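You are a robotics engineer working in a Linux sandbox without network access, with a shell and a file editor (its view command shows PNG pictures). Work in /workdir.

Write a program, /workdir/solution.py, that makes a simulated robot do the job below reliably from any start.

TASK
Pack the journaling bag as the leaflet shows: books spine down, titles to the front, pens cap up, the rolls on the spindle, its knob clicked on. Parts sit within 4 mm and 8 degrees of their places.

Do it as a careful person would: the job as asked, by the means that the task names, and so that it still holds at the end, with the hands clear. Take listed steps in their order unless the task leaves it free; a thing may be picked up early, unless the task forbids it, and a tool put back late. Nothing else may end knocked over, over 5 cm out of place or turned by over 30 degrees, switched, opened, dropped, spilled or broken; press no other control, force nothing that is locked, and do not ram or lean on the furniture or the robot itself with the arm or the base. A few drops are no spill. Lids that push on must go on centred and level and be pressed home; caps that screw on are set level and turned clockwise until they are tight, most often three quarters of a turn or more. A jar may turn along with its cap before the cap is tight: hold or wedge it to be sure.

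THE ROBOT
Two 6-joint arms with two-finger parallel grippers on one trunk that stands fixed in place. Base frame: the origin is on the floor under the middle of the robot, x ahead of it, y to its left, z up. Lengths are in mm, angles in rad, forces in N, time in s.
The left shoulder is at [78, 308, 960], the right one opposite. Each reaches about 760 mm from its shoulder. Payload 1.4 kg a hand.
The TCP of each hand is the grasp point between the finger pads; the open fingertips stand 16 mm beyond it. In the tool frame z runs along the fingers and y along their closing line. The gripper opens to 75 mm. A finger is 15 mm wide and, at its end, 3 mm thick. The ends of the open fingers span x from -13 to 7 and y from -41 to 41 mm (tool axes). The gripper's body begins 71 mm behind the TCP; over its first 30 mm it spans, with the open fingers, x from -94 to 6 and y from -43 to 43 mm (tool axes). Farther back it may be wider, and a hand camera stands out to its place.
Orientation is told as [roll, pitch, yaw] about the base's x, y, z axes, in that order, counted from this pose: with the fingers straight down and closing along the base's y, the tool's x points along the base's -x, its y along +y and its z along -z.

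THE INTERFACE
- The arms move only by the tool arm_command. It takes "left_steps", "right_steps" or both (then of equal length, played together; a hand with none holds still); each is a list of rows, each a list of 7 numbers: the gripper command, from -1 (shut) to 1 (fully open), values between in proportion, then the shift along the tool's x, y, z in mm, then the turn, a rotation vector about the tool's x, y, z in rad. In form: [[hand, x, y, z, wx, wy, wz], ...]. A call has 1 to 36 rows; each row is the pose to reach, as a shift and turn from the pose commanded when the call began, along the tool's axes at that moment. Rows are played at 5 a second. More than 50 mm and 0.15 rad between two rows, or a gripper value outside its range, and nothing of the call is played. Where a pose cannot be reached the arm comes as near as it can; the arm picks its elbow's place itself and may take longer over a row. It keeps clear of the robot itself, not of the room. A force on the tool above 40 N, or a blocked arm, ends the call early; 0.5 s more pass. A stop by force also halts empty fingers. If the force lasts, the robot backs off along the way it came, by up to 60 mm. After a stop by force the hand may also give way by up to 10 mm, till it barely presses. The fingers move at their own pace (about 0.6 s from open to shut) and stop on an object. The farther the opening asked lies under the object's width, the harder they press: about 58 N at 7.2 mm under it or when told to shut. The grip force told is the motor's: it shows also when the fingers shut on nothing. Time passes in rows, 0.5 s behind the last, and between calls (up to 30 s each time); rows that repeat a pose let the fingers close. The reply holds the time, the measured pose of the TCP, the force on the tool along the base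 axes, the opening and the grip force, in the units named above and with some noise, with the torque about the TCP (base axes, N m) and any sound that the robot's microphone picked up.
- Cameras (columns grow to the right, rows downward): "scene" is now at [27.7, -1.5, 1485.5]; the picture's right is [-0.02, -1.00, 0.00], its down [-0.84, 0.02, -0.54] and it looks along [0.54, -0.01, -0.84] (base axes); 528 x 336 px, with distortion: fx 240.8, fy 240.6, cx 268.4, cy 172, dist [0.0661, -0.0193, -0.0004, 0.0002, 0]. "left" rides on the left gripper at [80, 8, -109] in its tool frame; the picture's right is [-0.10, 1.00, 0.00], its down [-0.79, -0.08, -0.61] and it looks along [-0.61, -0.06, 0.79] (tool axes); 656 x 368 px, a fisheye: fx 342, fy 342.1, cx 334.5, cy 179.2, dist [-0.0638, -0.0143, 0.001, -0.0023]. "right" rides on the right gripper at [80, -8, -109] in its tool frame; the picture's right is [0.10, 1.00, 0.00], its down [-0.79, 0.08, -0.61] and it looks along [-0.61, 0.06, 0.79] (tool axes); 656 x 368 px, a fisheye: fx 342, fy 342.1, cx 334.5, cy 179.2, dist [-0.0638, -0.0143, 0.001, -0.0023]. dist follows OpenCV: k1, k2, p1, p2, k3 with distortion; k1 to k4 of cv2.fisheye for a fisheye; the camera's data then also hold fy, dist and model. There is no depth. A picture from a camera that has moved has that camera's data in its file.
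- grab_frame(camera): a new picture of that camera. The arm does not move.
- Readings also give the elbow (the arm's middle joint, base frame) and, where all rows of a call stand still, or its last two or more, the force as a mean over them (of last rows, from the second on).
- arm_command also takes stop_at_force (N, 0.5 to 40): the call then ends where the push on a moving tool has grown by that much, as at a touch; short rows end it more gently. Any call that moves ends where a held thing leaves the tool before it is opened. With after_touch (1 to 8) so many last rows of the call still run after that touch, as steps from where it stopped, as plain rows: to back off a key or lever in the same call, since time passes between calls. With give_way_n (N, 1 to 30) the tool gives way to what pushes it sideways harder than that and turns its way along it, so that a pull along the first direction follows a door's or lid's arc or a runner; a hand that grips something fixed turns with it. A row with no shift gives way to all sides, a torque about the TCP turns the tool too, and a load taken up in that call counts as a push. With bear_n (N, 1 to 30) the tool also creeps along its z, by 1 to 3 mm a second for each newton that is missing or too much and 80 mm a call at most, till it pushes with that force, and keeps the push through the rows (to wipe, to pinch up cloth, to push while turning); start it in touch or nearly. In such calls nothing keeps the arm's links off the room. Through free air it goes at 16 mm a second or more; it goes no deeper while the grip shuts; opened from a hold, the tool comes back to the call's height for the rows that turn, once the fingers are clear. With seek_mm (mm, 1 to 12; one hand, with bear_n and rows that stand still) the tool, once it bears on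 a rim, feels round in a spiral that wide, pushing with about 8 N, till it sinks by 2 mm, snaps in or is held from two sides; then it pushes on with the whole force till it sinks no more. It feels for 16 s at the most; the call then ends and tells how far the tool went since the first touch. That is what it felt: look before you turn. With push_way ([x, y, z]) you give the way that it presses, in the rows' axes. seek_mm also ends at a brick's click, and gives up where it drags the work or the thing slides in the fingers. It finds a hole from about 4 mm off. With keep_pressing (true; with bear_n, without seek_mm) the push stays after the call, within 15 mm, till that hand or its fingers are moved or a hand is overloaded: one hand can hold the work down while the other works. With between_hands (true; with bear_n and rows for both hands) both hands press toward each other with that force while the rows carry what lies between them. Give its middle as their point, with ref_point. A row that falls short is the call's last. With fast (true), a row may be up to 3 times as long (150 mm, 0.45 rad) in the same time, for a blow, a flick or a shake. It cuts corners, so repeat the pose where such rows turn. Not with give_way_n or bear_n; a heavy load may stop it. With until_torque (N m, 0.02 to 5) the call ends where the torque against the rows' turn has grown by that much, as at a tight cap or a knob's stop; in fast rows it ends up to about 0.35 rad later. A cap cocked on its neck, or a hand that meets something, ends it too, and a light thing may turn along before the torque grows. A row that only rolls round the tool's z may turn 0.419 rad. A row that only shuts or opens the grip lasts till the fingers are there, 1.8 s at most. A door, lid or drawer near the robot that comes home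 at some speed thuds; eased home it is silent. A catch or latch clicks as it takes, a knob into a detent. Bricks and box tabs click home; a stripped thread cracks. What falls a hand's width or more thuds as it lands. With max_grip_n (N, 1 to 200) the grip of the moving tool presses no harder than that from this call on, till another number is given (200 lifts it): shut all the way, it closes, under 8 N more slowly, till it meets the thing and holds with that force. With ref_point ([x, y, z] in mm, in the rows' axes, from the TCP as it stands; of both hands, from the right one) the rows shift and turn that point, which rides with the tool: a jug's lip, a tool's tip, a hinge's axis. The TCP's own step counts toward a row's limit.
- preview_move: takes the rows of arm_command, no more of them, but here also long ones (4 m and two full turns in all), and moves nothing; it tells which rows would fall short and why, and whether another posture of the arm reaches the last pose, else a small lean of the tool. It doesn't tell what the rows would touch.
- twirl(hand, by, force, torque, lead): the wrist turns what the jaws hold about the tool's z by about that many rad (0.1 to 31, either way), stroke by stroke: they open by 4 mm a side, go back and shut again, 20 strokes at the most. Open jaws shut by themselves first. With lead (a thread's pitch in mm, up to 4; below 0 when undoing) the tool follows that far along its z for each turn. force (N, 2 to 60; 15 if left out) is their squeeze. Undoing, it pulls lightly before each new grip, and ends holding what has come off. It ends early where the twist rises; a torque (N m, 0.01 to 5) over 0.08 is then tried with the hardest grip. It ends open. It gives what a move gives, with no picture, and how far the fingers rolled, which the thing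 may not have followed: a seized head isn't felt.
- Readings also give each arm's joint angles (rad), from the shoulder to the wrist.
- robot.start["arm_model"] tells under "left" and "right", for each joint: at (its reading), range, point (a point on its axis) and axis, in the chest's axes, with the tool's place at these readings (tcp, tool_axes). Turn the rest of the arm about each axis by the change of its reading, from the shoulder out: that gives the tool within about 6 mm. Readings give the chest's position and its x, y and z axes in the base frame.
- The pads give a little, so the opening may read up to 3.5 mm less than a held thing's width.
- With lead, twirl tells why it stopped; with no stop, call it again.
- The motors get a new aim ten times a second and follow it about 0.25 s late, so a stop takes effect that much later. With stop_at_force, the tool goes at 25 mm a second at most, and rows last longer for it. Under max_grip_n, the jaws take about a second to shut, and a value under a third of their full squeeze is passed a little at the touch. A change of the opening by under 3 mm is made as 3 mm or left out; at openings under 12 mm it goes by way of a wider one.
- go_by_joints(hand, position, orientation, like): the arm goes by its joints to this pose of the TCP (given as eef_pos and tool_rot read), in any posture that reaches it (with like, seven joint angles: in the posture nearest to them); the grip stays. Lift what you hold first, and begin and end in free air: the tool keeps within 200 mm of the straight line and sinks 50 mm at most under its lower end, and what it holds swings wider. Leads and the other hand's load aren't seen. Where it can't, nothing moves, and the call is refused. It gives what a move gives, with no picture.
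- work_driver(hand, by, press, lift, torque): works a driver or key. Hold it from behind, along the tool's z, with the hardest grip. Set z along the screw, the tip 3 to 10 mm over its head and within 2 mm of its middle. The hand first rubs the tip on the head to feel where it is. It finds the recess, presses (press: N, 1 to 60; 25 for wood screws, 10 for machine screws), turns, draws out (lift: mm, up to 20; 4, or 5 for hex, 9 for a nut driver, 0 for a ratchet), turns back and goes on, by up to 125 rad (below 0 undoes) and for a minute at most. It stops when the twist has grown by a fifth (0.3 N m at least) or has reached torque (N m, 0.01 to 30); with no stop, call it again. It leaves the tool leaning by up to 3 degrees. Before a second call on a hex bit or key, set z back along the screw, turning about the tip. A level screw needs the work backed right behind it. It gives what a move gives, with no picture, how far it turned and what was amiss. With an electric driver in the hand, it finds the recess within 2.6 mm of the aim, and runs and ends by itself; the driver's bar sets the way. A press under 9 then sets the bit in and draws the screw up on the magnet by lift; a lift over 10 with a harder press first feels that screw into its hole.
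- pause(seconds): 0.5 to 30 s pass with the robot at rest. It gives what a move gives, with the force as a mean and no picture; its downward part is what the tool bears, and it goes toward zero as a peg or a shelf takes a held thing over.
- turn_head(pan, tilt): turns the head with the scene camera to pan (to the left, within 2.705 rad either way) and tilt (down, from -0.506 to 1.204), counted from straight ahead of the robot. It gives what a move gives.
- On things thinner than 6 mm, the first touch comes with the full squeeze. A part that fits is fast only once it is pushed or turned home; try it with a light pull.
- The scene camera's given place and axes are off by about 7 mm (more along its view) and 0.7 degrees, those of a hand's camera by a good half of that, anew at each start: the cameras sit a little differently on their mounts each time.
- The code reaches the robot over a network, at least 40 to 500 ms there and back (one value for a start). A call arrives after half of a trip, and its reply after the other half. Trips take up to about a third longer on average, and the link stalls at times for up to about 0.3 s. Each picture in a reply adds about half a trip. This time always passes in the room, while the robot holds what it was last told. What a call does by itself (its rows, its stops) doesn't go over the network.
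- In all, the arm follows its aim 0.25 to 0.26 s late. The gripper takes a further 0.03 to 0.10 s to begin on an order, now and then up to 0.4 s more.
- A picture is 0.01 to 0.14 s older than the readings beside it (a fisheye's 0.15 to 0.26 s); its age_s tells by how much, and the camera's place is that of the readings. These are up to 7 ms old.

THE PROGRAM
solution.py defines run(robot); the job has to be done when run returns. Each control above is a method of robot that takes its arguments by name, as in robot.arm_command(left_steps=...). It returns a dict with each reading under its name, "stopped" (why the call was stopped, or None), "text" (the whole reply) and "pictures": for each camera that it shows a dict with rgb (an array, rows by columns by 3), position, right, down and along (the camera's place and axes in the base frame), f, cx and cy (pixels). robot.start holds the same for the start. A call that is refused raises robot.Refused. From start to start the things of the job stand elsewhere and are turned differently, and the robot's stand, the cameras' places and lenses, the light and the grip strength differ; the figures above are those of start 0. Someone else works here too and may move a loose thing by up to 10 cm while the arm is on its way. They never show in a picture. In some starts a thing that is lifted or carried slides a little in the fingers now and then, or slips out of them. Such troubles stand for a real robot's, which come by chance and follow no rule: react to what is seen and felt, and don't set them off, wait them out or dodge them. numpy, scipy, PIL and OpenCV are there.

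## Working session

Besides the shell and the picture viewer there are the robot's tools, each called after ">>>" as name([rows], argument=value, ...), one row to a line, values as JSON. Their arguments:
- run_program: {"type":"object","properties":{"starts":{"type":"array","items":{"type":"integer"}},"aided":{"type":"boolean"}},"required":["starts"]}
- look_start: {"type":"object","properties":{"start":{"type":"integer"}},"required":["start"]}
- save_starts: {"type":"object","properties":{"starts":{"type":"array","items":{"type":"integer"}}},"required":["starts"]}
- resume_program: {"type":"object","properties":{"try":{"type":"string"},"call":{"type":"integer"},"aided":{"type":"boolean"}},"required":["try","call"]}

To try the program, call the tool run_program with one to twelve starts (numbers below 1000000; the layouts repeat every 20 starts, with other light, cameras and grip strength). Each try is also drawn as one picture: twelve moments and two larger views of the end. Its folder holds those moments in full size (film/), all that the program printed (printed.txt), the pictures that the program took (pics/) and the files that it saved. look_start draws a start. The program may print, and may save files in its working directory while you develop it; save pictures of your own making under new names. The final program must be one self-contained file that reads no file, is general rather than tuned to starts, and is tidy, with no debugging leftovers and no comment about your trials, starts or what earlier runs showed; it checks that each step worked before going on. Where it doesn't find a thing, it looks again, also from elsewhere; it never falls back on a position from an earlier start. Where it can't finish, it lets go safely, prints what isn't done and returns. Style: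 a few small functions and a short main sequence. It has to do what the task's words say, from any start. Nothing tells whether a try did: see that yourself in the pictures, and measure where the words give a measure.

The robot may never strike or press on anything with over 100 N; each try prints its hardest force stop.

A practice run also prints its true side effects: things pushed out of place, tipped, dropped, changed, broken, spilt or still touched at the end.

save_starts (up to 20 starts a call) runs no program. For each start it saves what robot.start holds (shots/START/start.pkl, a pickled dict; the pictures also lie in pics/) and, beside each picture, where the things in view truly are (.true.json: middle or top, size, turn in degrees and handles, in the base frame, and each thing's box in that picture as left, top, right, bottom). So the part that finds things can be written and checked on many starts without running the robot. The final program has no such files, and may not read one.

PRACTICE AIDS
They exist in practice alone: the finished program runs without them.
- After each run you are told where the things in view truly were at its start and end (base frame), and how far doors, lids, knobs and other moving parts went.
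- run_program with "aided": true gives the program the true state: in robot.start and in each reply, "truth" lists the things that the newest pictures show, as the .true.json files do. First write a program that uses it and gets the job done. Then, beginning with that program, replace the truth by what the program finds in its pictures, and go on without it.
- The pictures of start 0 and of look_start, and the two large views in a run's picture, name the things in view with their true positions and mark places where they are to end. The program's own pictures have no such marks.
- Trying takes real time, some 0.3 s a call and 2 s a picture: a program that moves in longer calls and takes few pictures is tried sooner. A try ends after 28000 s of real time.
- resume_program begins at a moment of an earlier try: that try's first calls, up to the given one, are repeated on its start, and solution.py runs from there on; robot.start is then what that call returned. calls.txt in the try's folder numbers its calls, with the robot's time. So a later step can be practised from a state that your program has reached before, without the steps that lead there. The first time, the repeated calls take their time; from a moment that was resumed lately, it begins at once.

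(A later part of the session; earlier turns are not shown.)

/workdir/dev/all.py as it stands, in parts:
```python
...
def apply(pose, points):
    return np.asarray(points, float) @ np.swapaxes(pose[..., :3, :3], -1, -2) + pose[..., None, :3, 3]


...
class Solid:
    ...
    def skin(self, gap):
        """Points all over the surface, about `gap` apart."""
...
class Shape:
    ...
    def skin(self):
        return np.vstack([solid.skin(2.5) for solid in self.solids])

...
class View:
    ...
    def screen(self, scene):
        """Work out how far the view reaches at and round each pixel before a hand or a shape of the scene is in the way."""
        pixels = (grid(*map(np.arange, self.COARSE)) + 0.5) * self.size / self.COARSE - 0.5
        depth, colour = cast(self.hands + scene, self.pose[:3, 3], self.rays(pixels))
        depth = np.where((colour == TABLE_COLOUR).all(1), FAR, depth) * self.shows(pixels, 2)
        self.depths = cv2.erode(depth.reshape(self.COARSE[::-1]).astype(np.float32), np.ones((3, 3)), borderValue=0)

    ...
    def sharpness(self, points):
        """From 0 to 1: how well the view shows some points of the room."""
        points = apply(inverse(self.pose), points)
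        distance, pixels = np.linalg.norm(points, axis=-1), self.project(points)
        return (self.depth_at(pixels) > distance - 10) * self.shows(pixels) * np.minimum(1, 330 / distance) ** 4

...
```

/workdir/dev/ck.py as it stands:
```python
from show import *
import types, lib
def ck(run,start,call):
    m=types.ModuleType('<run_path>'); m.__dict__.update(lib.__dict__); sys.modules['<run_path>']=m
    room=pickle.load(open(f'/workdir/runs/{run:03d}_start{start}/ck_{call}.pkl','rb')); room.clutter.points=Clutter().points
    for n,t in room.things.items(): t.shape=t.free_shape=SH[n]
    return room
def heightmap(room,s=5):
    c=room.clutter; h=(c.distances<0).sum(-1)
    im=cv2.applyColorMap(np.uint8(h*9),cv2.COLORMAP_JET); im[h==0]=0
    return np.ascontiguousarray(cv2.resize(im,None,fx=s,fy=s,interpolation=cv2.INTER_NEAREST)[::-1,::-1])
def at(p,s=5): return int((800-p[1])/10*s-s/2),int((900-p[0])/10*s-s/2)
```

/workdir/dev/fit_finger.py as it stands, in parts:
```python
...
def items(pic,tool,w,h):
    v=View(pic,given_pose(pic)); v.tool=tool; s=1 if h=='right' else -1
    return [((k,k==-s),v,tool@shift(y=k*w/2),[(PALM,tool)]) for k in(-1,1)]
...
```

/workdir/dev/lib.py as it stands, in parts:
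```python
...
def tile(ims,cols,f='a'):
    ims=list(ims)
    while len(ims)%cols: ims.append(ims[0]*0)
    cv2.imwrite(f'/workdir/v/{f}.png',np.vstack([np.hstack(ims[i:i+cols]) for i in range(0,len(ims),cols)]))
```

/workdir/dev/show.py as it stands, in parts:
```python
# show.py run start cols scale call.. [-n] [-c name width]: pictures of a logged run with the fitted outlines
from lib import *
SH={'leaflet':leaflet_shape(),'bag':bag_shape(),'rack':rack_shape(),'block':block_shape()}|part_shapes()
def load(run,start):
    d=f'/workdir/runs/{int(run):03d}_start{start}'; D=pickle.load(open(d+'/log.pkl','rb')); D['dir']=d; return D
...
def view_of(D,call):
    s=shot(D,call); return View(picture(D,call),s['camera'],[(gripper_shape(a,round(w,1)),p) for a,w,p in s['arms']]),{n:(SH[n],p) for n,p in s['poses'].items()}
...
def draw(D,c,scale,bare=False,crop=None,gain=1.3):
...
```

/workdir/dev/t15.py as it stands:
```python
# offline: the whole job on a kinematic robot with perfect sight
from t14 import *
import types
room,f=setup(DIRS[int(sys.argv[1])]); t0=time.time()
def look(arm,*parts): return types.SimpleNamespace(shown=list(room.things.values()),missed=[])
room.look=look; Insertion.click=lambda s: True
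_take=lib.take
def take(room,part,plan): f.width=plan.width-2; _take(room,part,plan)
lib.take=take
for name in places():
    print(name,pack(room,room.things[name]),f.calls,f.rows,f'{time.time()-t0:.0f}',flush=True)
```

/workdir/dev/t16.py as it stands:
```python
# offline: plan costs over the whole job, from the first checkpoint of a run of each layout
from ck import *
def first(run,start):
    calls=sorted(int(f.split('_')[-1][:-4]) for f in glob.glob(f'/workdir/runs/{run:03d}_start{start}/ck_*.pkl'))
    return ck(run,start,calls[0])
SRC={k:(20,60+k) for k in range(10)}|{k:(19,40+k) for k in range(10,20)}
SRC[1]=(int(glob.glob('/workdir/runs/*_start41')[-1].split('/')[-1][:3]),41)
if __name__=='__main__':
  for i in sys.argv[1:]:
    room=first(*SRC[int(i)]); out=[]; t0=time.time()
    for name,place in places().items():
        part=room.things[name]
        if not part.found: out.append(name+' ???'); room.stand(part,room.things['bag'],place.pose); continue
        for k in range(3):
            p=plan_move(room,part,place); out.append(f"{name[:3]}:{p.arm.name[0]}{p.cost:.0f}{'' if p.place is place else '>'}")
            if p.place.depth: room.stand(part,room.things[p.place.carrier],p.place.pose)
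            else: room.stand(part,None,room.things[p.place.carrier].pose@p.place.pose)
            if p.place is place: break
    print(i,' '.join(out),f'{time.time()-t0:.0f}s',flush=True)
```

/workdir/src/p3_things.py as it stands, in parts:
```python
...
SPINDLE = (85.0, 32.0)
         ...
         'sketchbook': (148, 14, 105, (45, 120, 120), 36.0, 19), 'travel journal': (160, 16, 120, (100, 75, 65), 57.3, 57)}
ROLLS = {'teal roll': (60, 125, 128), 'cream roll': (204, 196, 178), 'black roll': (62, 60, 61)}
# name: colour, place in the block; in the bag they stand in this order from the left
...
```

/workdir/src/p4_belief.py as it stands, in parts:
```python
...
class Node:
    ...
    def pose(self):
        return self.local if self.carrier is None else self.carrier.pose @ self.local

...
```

```bash
cd /workdir/dev && export OMP_NUM_THREADS=1 OPENBLAS_NUM_THREADS=1 && sed -i 's/Insertion.click=lambda s: True/Insertion.click=lambda s: setattr(s.part,"snapped",True) or True/' t15.py && (python t15.py 3 2>&1 | tail -3; python t16.py 0 1 2 3 4 5 6 7 8 9) > /tmp/a.txt 2>&1 & cd /workdir/dev; export OMP_NUM_THREADS=1 OPENBLAS_NUM_THREADS=1; python t16.py 10 11 12 13 14 15 16 17 18 19 > /tmp/b.txt 2>&1; wait; cat /tmp/a.txt /tmp/b.txt
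```

```text
green pen True 206 2276 37
blue pen True 218 2459 40
purple pen True 230 2605 44
0 tic:r1 poc:r4 ske:r6 tra:l6 tea:l9> tea:r4 cre:r2 bla:l8> bla:r3 kno:l5> kno:r1 era:r1 cor:r1 peg:r3 ink:r3 pas:r1 rul:r1 red:r1 ora:r1 gre:r1 blu:r1 pur:r1 29s
1 tic:l1 poc:l4 ske:l6 tra:l9 tea:l2 cre:l2 bla:l2 kno:l2 era:r2 cor:r10 peg:r1 ink:r9> ink:l3 pas:r1 rul:r1 red:r2 ora:r3 gre:r2 blu:r2 pur:r1 33s
2 tic:l1 poc:l3 ske:l3 tra:l3 tea:l2 cre:l2 bla:l2 kno:l1 era:r1 cor:r1 peg:r2 ink:r3 pas:r1 rul:r1 red:r1 ora:r1 gre:r1 blu:r1 pur:r1 22s
3 tic:l1 poc:l3 ske:l3 tra:l3 tea:l1 cre:l1 bla:l2 kno:l1 era:r1 cor:l1 peg:r4 ink:r2 pas:r1 rul:r1 red:r1 ora:r1 gre:r1 blu:r1 pur:r1 25s
4 tic:l1 poc:l3 ske:l4 tra:l3 tea:l2 cre:l2 black roll ??? kno:l2 era:r2 cor:r1 peg:r1 ink:r1 pas:r1 rul:r1 red:r1 ora:r2 gre:r2 blu:r2 pur:r1 22s
5 tic:l1 poc:l3 ske:l3 tra:l3 tea:l2 cre:l2 bla:l2 kno:l1 era:r2 cor:r2 peg:r1 ink:r2 pas:r1 rul:r1 red:r1 ora:r1 gre:r1 blu:r1 pur:r1 23s
6 tic:l1 poc:l3 ske:l3 tra:l3 tea:l2 cre:l2 bla:l2 kno:l1 era:r1 cor:r1 peg:r1 ink:r2 pas:r1 rul:r1 red:r1 ora:r1 gre:r1 blu:r1 pur:r1 24s
7 tic:r2 poc:r4 ske:l6 tra:l5 tea:l10> tea:r4 cre:r2 bla:l9> bla:r4 kno:r3 era:r1 cor:r6 peg:r4 ink:r2 pas:r1 rul:r1 red:r1 ora:r1 gre:r1 blu:r2 pur:r1 30s
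8 tic:r1 poc:r3 ske:r4 tra:r3 tea:l8> tea:r3 cre:r2 bla:l10> bla:r3 kno:l3 era:r1 cor:r1 peg:r1 ink:r1 pas:r1 rul:r1 red:r1 ora:r1 gre:r1 blu:r1 pur:r1 26s
9 tic:l1 poc:l3 ske:l3 tra:l3 tea:l2 cre:l1 bla:l1 kno:l1 era:l1 cor:l3 peg:r1 ink:r6 pas:r1 rul:r1 red:r2 ora:r2 gre:r1 blu:r2 pur:r1 19s
10 tic:r1 poc:r3 ske:r4 tra:r4 tea:l8> tea:r3 cre:l8> cre:r3 bla:l8> bla:r3 kno:l2 era:r1 cor:r3 peg:r1 ink:r3 pas:r1 rul:r1 red:r1 ora:r1 gre:r1 blu:r1 pur:r1 33s
11 tic:l1 poc:l3 ske:l3 tra:l3 tea:l2 cre:l2 bla:l2 kno:l1 era:r1 cor:r1 peg:r1 ink:r2 pas:r1 rul:r1 red:r1 ora:r1 gre:r1 blu:r1 pur:r1 23s
12 tic:l1 poc:l3 ske:l3 tra:l3 tea:l1 cre:l1 bla:l2 kno:l1 era:r2 cor:r2 peg:r1 ink:r7 pas:r1 rul:r1 red:r1 ora:r1 gre:r1 blu:r1 pur:r1 24s
13 tic:l1 poc:l3 ske:l5 tra:l3 tea:l2 cre:l2 bla:l2 kno:l2 era:r1 cor:r1 peg:r1 ink:r1 pas:r1 rul:r1 red:r1 ora:r1 gre:r1 blu:r1 pur:r1 22s
14 tic:l1 poc:l3 ske:l4 tra:l4 tea:l2 cre:l2 bla:l2 kno:l2 era:r1 cor:r6 peg:r3 ink:r7 pas:r1 rul:r1 red:r1 ora:r1 gre:r1 blu:r1 pur:r1 27s
15 tic:l1 poc:l3 ske:l4 tra:l6 tea:l1 cre:l1 bla:l1 kno:l1 era:l2 cor:r3 peg:r4 ink:r4 pas:r1 rul:r1 red:l4 ora:r4 gre:r3 blu:r2 pur:r2 21s
16 tic:l1 poc:l3 ske:l3 tra:l3 tea:l1 cre:l1 bla:l1 kno:l1 era:r2 cor:r4 peg:r2 ink:r1 pas:r1 rul:r1 red:r1 ora:r1 gre:r1 blu:r1 pur:r1 25s
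17 tic:l1 poc:l3 ske:l3 tra:l3 tea:l1 cre:l1 bla:l1 kno:l1 era:r2 cor:r2 peg:r1 ink:r2 pas:r1 rul:r1 red:r1 ora:r1 gre:r1 blu:r1 pur:r1 24s
18 tic:l1 poc:l4 ske:l5 tra:l6 tea:l2 cre:l2 bla:l2 knob ??? era:r1 cor:r2 peg:r1 ink:r1 pas:r1 rul:r1 red:r1 ora:r2 gre:r1 blu:r2 pur:r1 23s
19 tic:l1 poc:l3 ske:l4 tra:l3 tea:l2 cre:l1 bla:l2 kno:l1 era:r2 cor:l1 peg:r2 ink:r2 pas:r1 rul:r1 red:r1 ora:r2 gre:r1 blu:r1 pur:r1 25s
```

```bash
cd /workdir/dev && export OMP_NUM_THREADS=1; rm -f ../v/a.png; cat > s81.py <<'E'
# late close view of the spindle for each start of a run
from show import *
ims=[]
for d in sorted(glob.glob(f'/workdir/runs/{int(sys.argv[1]):03d}_start*')):
    r,s=d.split('/')[-1].split('_start'); D=load(r,s); best=None
    for x in D['shots'][-45:]:
        if 'knob' not in x['poses'] or 'right' not in D['log'][x['call']-1][2]['pictures'] and 'left' not in D['log'][x['call']-1][2]['pictures']: continue
        v,sc=view_of(D,x['call']); P=x['poses']['bag']; pts=apply(P,SH['teal roll'].skin[::60]*(1.05,1.05,2.5)+(*SPINDLE,75))
        v.screen([t for k,t in sc.items() if k not in (*ROLLS,'knob')]); q=v.sharpness(pts).mean()-.0005*np.linalg.norm(v.pose[:3,3]-pts[0])
        if best is None or q>best[0]: best=q,x['call']
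    im=draw(D,best[1],3,True,('black',130)); cv2.putText(im,s,(4,40),0,.7,(0,255,0),2); ims.append(im)
tile(ims,5)
E
python s81.py 23
```

```text
(no output)
```

View /workdir/v/a.png

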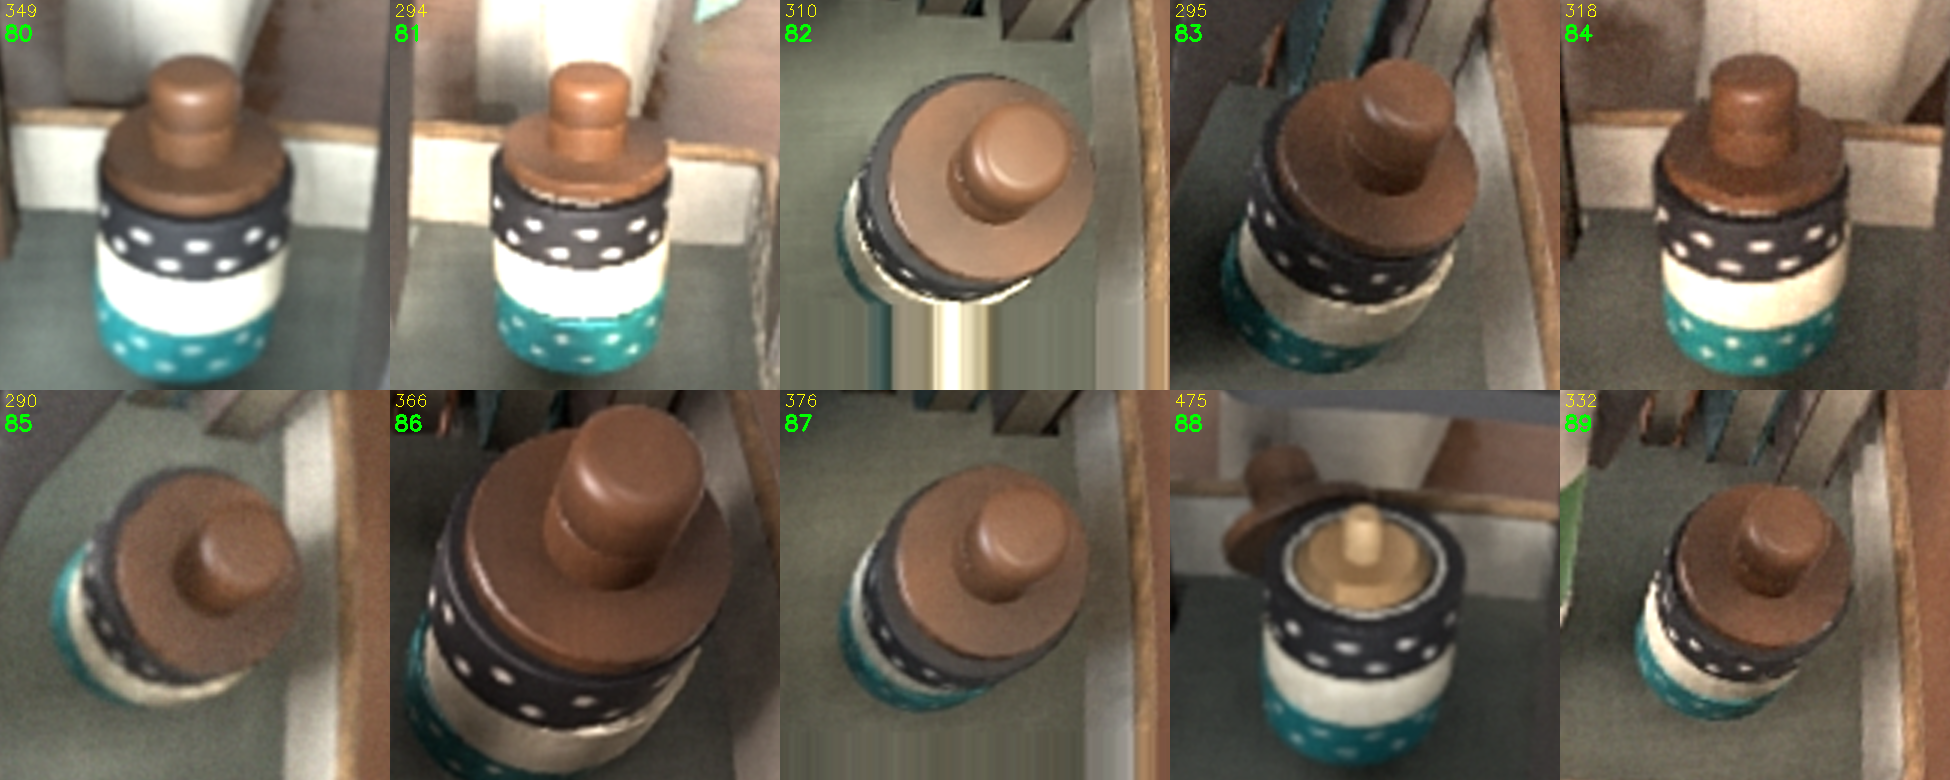

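```bash
cd /workdir && cat dev/build.sh && cat dev/e10.py && ls src dev runs | head -150 && wc -l src/*.py
```

```text
#!/bin/bash
# build.sh [experiment.py] : dev build of solution.py
cd /workdir; cat src/p[0-9]*.py dev/hook.py ${1:+dev/$1} > solution.py; python -c "compile(open('solution.py').read(),'s','exec')"

T_START = time.time()
def overtime(*a):
    if time.time() - T_START > 5100: print('TIME CAP'); raise TimeoutError
wrap(globals(), 'recover', None, overtime)
wrap(Room, 'look_at', None, lambda *a, **k: overtime())
dev:
all.py
ba_bag.py
bag.pkl
base0.py
build.sh
c1.py
c2.py
c3.py
ck.py
e1.py
e10.py
e2.py
e3.py
e4.py
e5.py
e6.py
e7.py
e8.py
e9.py
fake.py
feas.py
feas2.py
fit_all.py
fit_finger.py
hook.py
jl.py
jm.py
k1.py
kd.py
l1.py
lib.py
lm.py
m.py
mont.py
n.sh
pf.py
poses.txt
q.py
q1.py
q2.py
replay0.py
replay10.py
s1.py
s10.py
s11.py
s12.py
s13.py
s14.py
s15.py
s16.py
s17.py
s18.py
s19.py
s2.py
s20.py
s21.py
s22.py
s23.py
s24.py
s25.py
s26.py
s3.py
s30.py
s31.py
s32.py
s33.py
s34.py
s35.py
s36.py
s37.py
s38.py
s39.py
s4.py
s40.py
s41.py
s42.py
s43.py
s44.py
s45.py
s46.py
s47.py
s48.py
s49.py
s5.py
s50.py
s51.py
s6.py
s60.py
s61.py
s62.py
s63.py
s64.py
s65.py
s66.py
s67.py
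s68.py
s69.py
s7.py
s70.py
s71.py
s72.py
s73.py
s74.py
s75.py
s76.py
s77.py
s78.py
s79.py
s8.py
s80.py
s81.py
s9.py
shapefit.py
show.py
sub.py
sv.py
t.py
t10.py
t11.py
t12.py
t13.py
t14.py
t15.py
t16.py
t2.py
t3.py
t4.py
t5.py
t6.py
t7.py
t8.py
t9.py
tr.py
txt.py
ws.py
x.py

runs:
002_start1
003_start0
004_start0
005_start5
006_start5
007_start13
008_start13
009_start13
010_start13
011_start13
012_start0
   120 src/p1_geometry.py
   132 src/p2_solids.py
   139 src/p3_things.py
   152 src/p4_belief.py
   332 src/p5_vision.py
   162 src/p6_arms.py
   242 src/p7_paths.py
   329 src/p8_room.py
   428 src/p9_job.py
  2036 total
```

```bash
cd /workdir && diff -ru /tmp/src_023 src | head -300
```

```text
diff -ru /tmp/src_023/p3_things.py src/p3_things.py
--- /tmp/src_023/p3_things.py	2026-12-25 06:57:39.440307931 +0000
+++ src/p3_things.py	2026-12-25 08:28:48.191348778 +0000
@@ -97,8 +97,8 @@
     shapes.update({name: roll_shape(colour) for name, colour in ROLLS.items()})
     shapes.update({name: pen_shape(colour) for name, (colour, _) in PENS.items()})
     return shapes | {
-        'knob': Shape(Solid(drum(36.2, 0, 3.2), (100, 80, 68)), Solid(drum(36.2, 3.2, 3.5), (84, 70, 62)),
-                      Solid(hull(drum(16.7, 3.5, 10), drum(16.2, 19.5, 19.6), drum(13.8, 20.7, 20.8)), (92, 74, 64))),
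+        'knob': Shape(Solid(drum(37.9, 0, 3.2), (100, 80, 68)), Solid(drum(37.9, 3.2, 3.5), (84, 70, 62)),
+                      Solid(hull(drum(17.1, 3.5, 3.6), drum(17.6, 19.6, 19.7), drum(15.6, 20.9, 21)), (92, 74, 64))),
         'paste stick': Shape(Solid(drum(20, 0, 12.4), WHITE), Solid(drum(19.2, 12.4, 60.2), (88, 128, 66)),
                              Solid(hull(drum(19.7, 60.2, 84), drum(18, 84, 85)), WHITE)),
         'eraser': Shape(Solid(box(21.6, 11.6, 0, 42), (58, 78, 130)), Solid(box(20.4, 10.8, 42, 60), WHITE)),
diff -ru /tmp/src_023/p4_belief.py src/p4_belief.py
--- /tmp/src_023/p4_belief.py	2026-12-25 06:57:39.440167511 +0000
+++ src/p4_belief.py	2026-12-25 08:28:48.192221058 +0000
@@ -87,7 +87,7 @@
 
     def __init__(self, belief, name, shape):
         super().__init__(belief, np.eye(4), np.zeros(6))
-        self.name, self.found, self.ever_found = name, False, False
+        self.name, self.found, self.ever_found, self.snapped = name, False, False, False
         self.shape = self.free_shape = shape
         self.rest = None        # its carrier and its pose there when it was picked up
 
diff -ru /tmp/src_023/p6_arms.py src/p6_arms.py
--- /tmp/src_023/p6_arms.py	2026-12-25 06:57:39.440231031 +0000
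+++ src/p6_arms.py	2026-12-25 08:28:48.195303538 +0000
@@ -39,8 +39,8 @@
 
     def __init__(self, robot, belief, name):
         super().__init__(belief, 1 if name == 'right' else -1)
-        self.robot, self.name, self.parked = robot, name, False
-        self.held, self.gripped, self.slipped, self.snapped = None, 0.0, False, False
+        self.robot, self.name, self.parked, self.mate = robot, name, False, None
+        self.held, self.gripped, self.slipped = None, 0.0, False
         self.note(robot.start)
         self.mount = inverse(forward(self.side, self.joints)) @ given_pose(robot.start['pictures'][name])
         self.camera = Node(belief, self.mount, CAMERA_SPREAD, self)
@@ -62,7 +62,7 @@
 
     @property
     def has_dropped(self):
-        return self.slipped and not self.snapped
+        return self.slipped and not self.held.snapped
 
     def leeway(self, joints):
         return np.minimum(joints - self.range[0], self.range[1] - joints).min(-1)
@@ -82,7 +82,7 @@
 
     def unload(self):
         self.held.shape = self.held.free_shape
-        self.held, self.slipped, self.snapped = None, False, False
+        self.held, self.slipped = None, False
         self.trail, self.sag = self.aim - self.joints, np.zeros(6)
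 
     def note(self, reply):
@@ -93,7 +93,7 @@
         self.force = np.array(reply[self.name + '_force'])
         if self.held:
             self.slipped |= self.opening < 0.6 * self.gripped or 'left the tool' in (reply['stopped'] or '')
-            self.snapped |= self.held.name == 'knob' and any(sound in str(reply.get('heard')) for sound in ('snap', 'click'))
+            self.held.snapped |= self.held.name == 'knob' and any(sound in str(reply.get('heard')) for sound in ('snap', 'click'))
 
     def play(self, path, **options):
         """Command joint angles row by row, with more rows where a step is too long. Tells whether all were played."""
@@ -107,10 +107,13 @@
                 self.note(self.robot.arm_command(**{self.name + '_steps': steps.tolist()}, **options))
             except self.robot.Refused as refusal:
                 raise Mishap(f'a move was refused ({refusal})') from refusal
-            self.aim, cut_short = rows[-1], self.reply['stopped'] or 'out of reach' in self.reply['text']
-            if cut_short or self.astray:
+            self.aim, stopped, fell_short = rows[-1], self.reply['stopped'], 'out of reach' in self.reply['text']
+            if stopped or fell_short or self.astray:
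                 self.sync()
-            if cut_short:
+            if stopped:         # this resets the other arm's command, too
+                self.mate.note(self.reply)
+                self.mate.sync()
+            if stopped or fell_short:
                 return False
         return True
 
@@ -133,7 +136,7 @@
         played = self.play(np.vstack([rows, rows[-1]]))
         if self.has_dropped:
             raise Mishap(f'the {self.held.name} has slipped out')
-        if not played and not self.snapped:
+        if not played and not (self.held and self.held.snapped):
             raise Mishap(f'the {self.name} arm was stopped')
         if not touching:
             if np.linalg.norm((forward(self.side, self.meant) - forward(self.side, self.joints))[:3, 3]) > (32 if self.held else 22):
diff -ru /tmp/src_023/p7_paths.py src/p7_paths.py
--- /tmp/src_023/p7_paths.py	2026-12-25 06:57:39.440276131 +0000
+++ src/p7_paths.py	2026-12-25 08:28:48.196077718 +0000
@@ -103,6 +103,7 @@
         balls += [(x, way * (opening / 2 + inner + radius), z, radius) for way in (-1, 1)
                   for x in np.linspace(far + radius, 6 - radius, int((6 - far) / (2 * radius + 3)) + 2)]
     balls += [(x, y, -83, 20) for x in (-76, -44, -12) for y in (-30, 0, 30)]
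+    balls += [(x, y, -75, 6) for x in (-90, -60, -28, 2) for y in (-39, -15, 15, 39) if abs(y) > 20 or abs(x + 44) > 20]
     balls += [(-44, 0, -125, 40), (-44, 0, -170, 45), (80, -8 * side, -115, 26), (40, 0, -130, 20)]
     return np.array(balls)
 
diff -ru /tmp/src_023/p8_room.py src/p8_room.py
--- /tmp/src_023/p8_room.py	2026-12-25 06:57:39.440259751 +0000
+++ src/p8_room.py	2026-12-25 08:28:48.196746558 +0000
@@ -28,6 +28,7 @@
     def __init__(self, robot):
         self.robot, self.belief, self.clutter = robot, Belief(), Clutter()
         self.arms = [Arm(robot, self.belief, name) for name in ('left', 'right')]
+        self.arms[1].mate, self.arms[0].mate = self.arms
         self.neck = Node(self.belief, np.eye(4), np.zeros(6))
         self.head = Node(self.belief, np.eye(4), HEAD_SPREAD, self.neck)
         shapes = {'bag': bag_shape(), 'rack': rack_shape(), 'block': block_shape(), 'leaflet': leaflet_shape()} | part_shapes()
diff -ru /tmp/src_023/p9_job.py src/p9_job.py
--- /tmp/src_023/p9_job.py	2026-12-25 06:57:39.440292531 +0000
+++ src/p9_job.py	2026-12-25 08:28:48.202755627 +0000
@@ -115,13 +115,14 @@
     room.go(arm, part.pose @ plan.grip)
     if part not in room.look(arm, part).shown and part not in room.just_found:
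         raise Missed(part)
-    for retreat in (12, 12, 0):
+    for leniency in (1, 1, 2):
         slide(arm, part.pose @ plan.grip, 0, 14)
         room.look(arm, part)
         miss = apply(inverse(part.pose @ plan.grip) @ arm.pose, [(0, 0, PAD)])[0] - (0, 0, PAD)
-        if (np.abs(miss) < (3, 4, 4)).all() or not retreat:
-            break
-        slide(arm, part.pose @ plan.grip, retreat, 14)
+        if (np.abs(miss) < leniency * np.array([3, 4, 4])).all():
+            return
+        slide(arm, part.pose @ plan.grip, 12, 14)
+    raise Mishap(f'the fingers do not get round the {part.name}')
 
 
 def take(room, part, plan):
@@ -151,7 +152,8 @@
 
 def choose_entry(insertion):
     """How a part is to lean, where its foot is to land and which way it is drawn then, so that one edge of it leads
-    into the hole. A book dips one end well into its slot. The knob has the hole itself, and leans the other way."""
+    into the hole. A book dips one end well into its slot. The knob has the hole itself, and leans the other way.
+    Ways that have been tried are less welcome."""
     part, arm, options = insertion.part, insertion.arm, []
     most = np.full(2, -LEAN) if part.name == 'knob' else LEAN * np.minimum(1, 20 / insertion.foot)
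     shares = (0,) if part.name in ROLLS else (1, 0.7, 0.45, 0.2, 0)
@@ -162,6 +164,7 @@
             lean[0], landing[0] = BOOK_LEAN * np.sign(way[0]), -BOOK_SET_BACK * np.sign(way[0])
         joints, forced = insertion.reach_for(lean, [(*landing, 8, 1), (*-0.3 * landing, 0, 1.1)])
         cost = np.exp((2 - insertion.room_at(joints).min()) / 2) + np.exp(-arm.leeway(joints).min() / 0.05) + 15 * forced.max()
+        cost += 0.5 * sum(np.allclose(way, other) for other in insertion.tried)
         options.append((2 * share ** 0.7 - cost + RANDOM.uniform(0, 0.2), lean, landing, way))
     return best_first(options)[0][1:]
 
@@ -176,7 +179,7 @@
         (self.cost,), (pose,), (self.gap,) = rate_puts(room, arm, self.part, place, held)
         self.seat, self.depth = inverse(self.carrier.pose) @ pose, place.depth
         self.foot = np.ptp(self.part.shape.skin[self.part.shape.skin[:, 2] < 1, :2], axis=0)
-        self.firmness = 1.5 if self.part.name == 'knob' else 1
+        self.firmness, self.tried = 1.5 if self.part.name == 'knob' else 1, []
 
     @property
     def mouth(self):
@@ -232,6 +235,7 @@
         """Set the part's foot on the hole, draw it across until it drops in, and right the part. Tells whether it went in.
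         A book is not pressed down till then, since it would turn in the fingers and jam."""
         lean, landing, way = choose_entry(self)
+        self.tried.append(way)
         if not self.hover(lean, landing):
             return False
         bear = BEAR * self.firmness
@@ -260,25 +264,26 @@
         self.push(self.UPRIGHT, [(0, 0, -self.depth, 0, 0, 0, -force)], 5)
 
     def click(self):
-        """Press the part on ever harder. Tells whether it was heard to snap on, or else holds against a light pull."""
+        """Press the part on a little harder each time. Tells whether it was heard to snap on, or else holds against a light pull."""
         with contextlib.suppress(Mishap):
-            for force in (10, 15, 20, 26, 32):
-                if not self.arm.snapped and np.linalg.norm(self.offset[:2]) < 6:
+            for force in np.arange(8, 31, 2.5):
+                if not self.part.snapped and np.linalg.norm(self.offset[:2]) < 6:
                     self.press(force)
         self.press(0.5)
-        if self.arm.snapped:
-            return True
-        seated = self.offset[2]
-        self.press(-4)
-        fast = self.offset[2] < seated + 4
-        self.press(0)
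-        return fast
+        if not self.part.snapped:
+            seated = self.offset[2]
+            for force in (-2, -4.5):
+                if self.offset[2] < seated + 4:
+                    self.press(force)
+            self.part.snapped = self.offset[2] < seated + 4
+            self.press(0)
+        return self.part.snapped
 
     def carry_out(self):
         self.room.go(self.arm, self.tool)
         confirm(self.room, self.arm, self.carrier)
         for _ in range(6):
-            entered = not self.depth or self.enter() or self.arm.snapped
+            entered = not self.depth or self.enter() or self.part.snapped
             if entered and (self.click() if self.part.name == 'knob' and self.depth else self.sink()):
                 return
             slide(self.arm, self.tool, max(12, self.offset[2] + 15), 7, touching=True)
@@ -302,7 +307,7 @@
     else:
         room.stand(part, None, carrier.pose @ insertion.seat)
     release(room, arm)
-    if not (part.name == 'knob' and insertion.depth):
+    if not part.snapped:
         confirm(room, arm, carrier, part)
 
 
@@ -310,6 +315,8 @@
     place = places()[part.name]
     if not part.found or part.carrier is None or part.carrier.name != place.carrier:
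         return False
+    if part.name == 'knob':
+        return part.snapped
     error = inverse(place.pose) @ part.local
     return np.linalg.norm(apply(error, [part.shape.centre])[0] - part.shape.centre) < 3.5 and error[2, 2] > np.cos(np.radians(7))
 
@@ -336,6 +343,7 @@
                 arm.set_grip(arm.opening + 12)
             with contextlib.suppress(Mishap):
                 slide(arm, arm.pose, 80, 12, touching=True)
+            arm.sync()
 
 
 def to_station(room, part):
```

```bash
cd /workdir && export OMP_NUM_THREADS=1 OPENBLAS_NUM_THREADS=1 && dev/build.sh e10.py && wc -l solution.py && rm -rf /tmp/src_024 && cp -r src /tmp/src_024 && df -h /workdir | tail -1
```

```text
2127 solution.py
/dev/vda        252G  8.7G   73G  11% /
```

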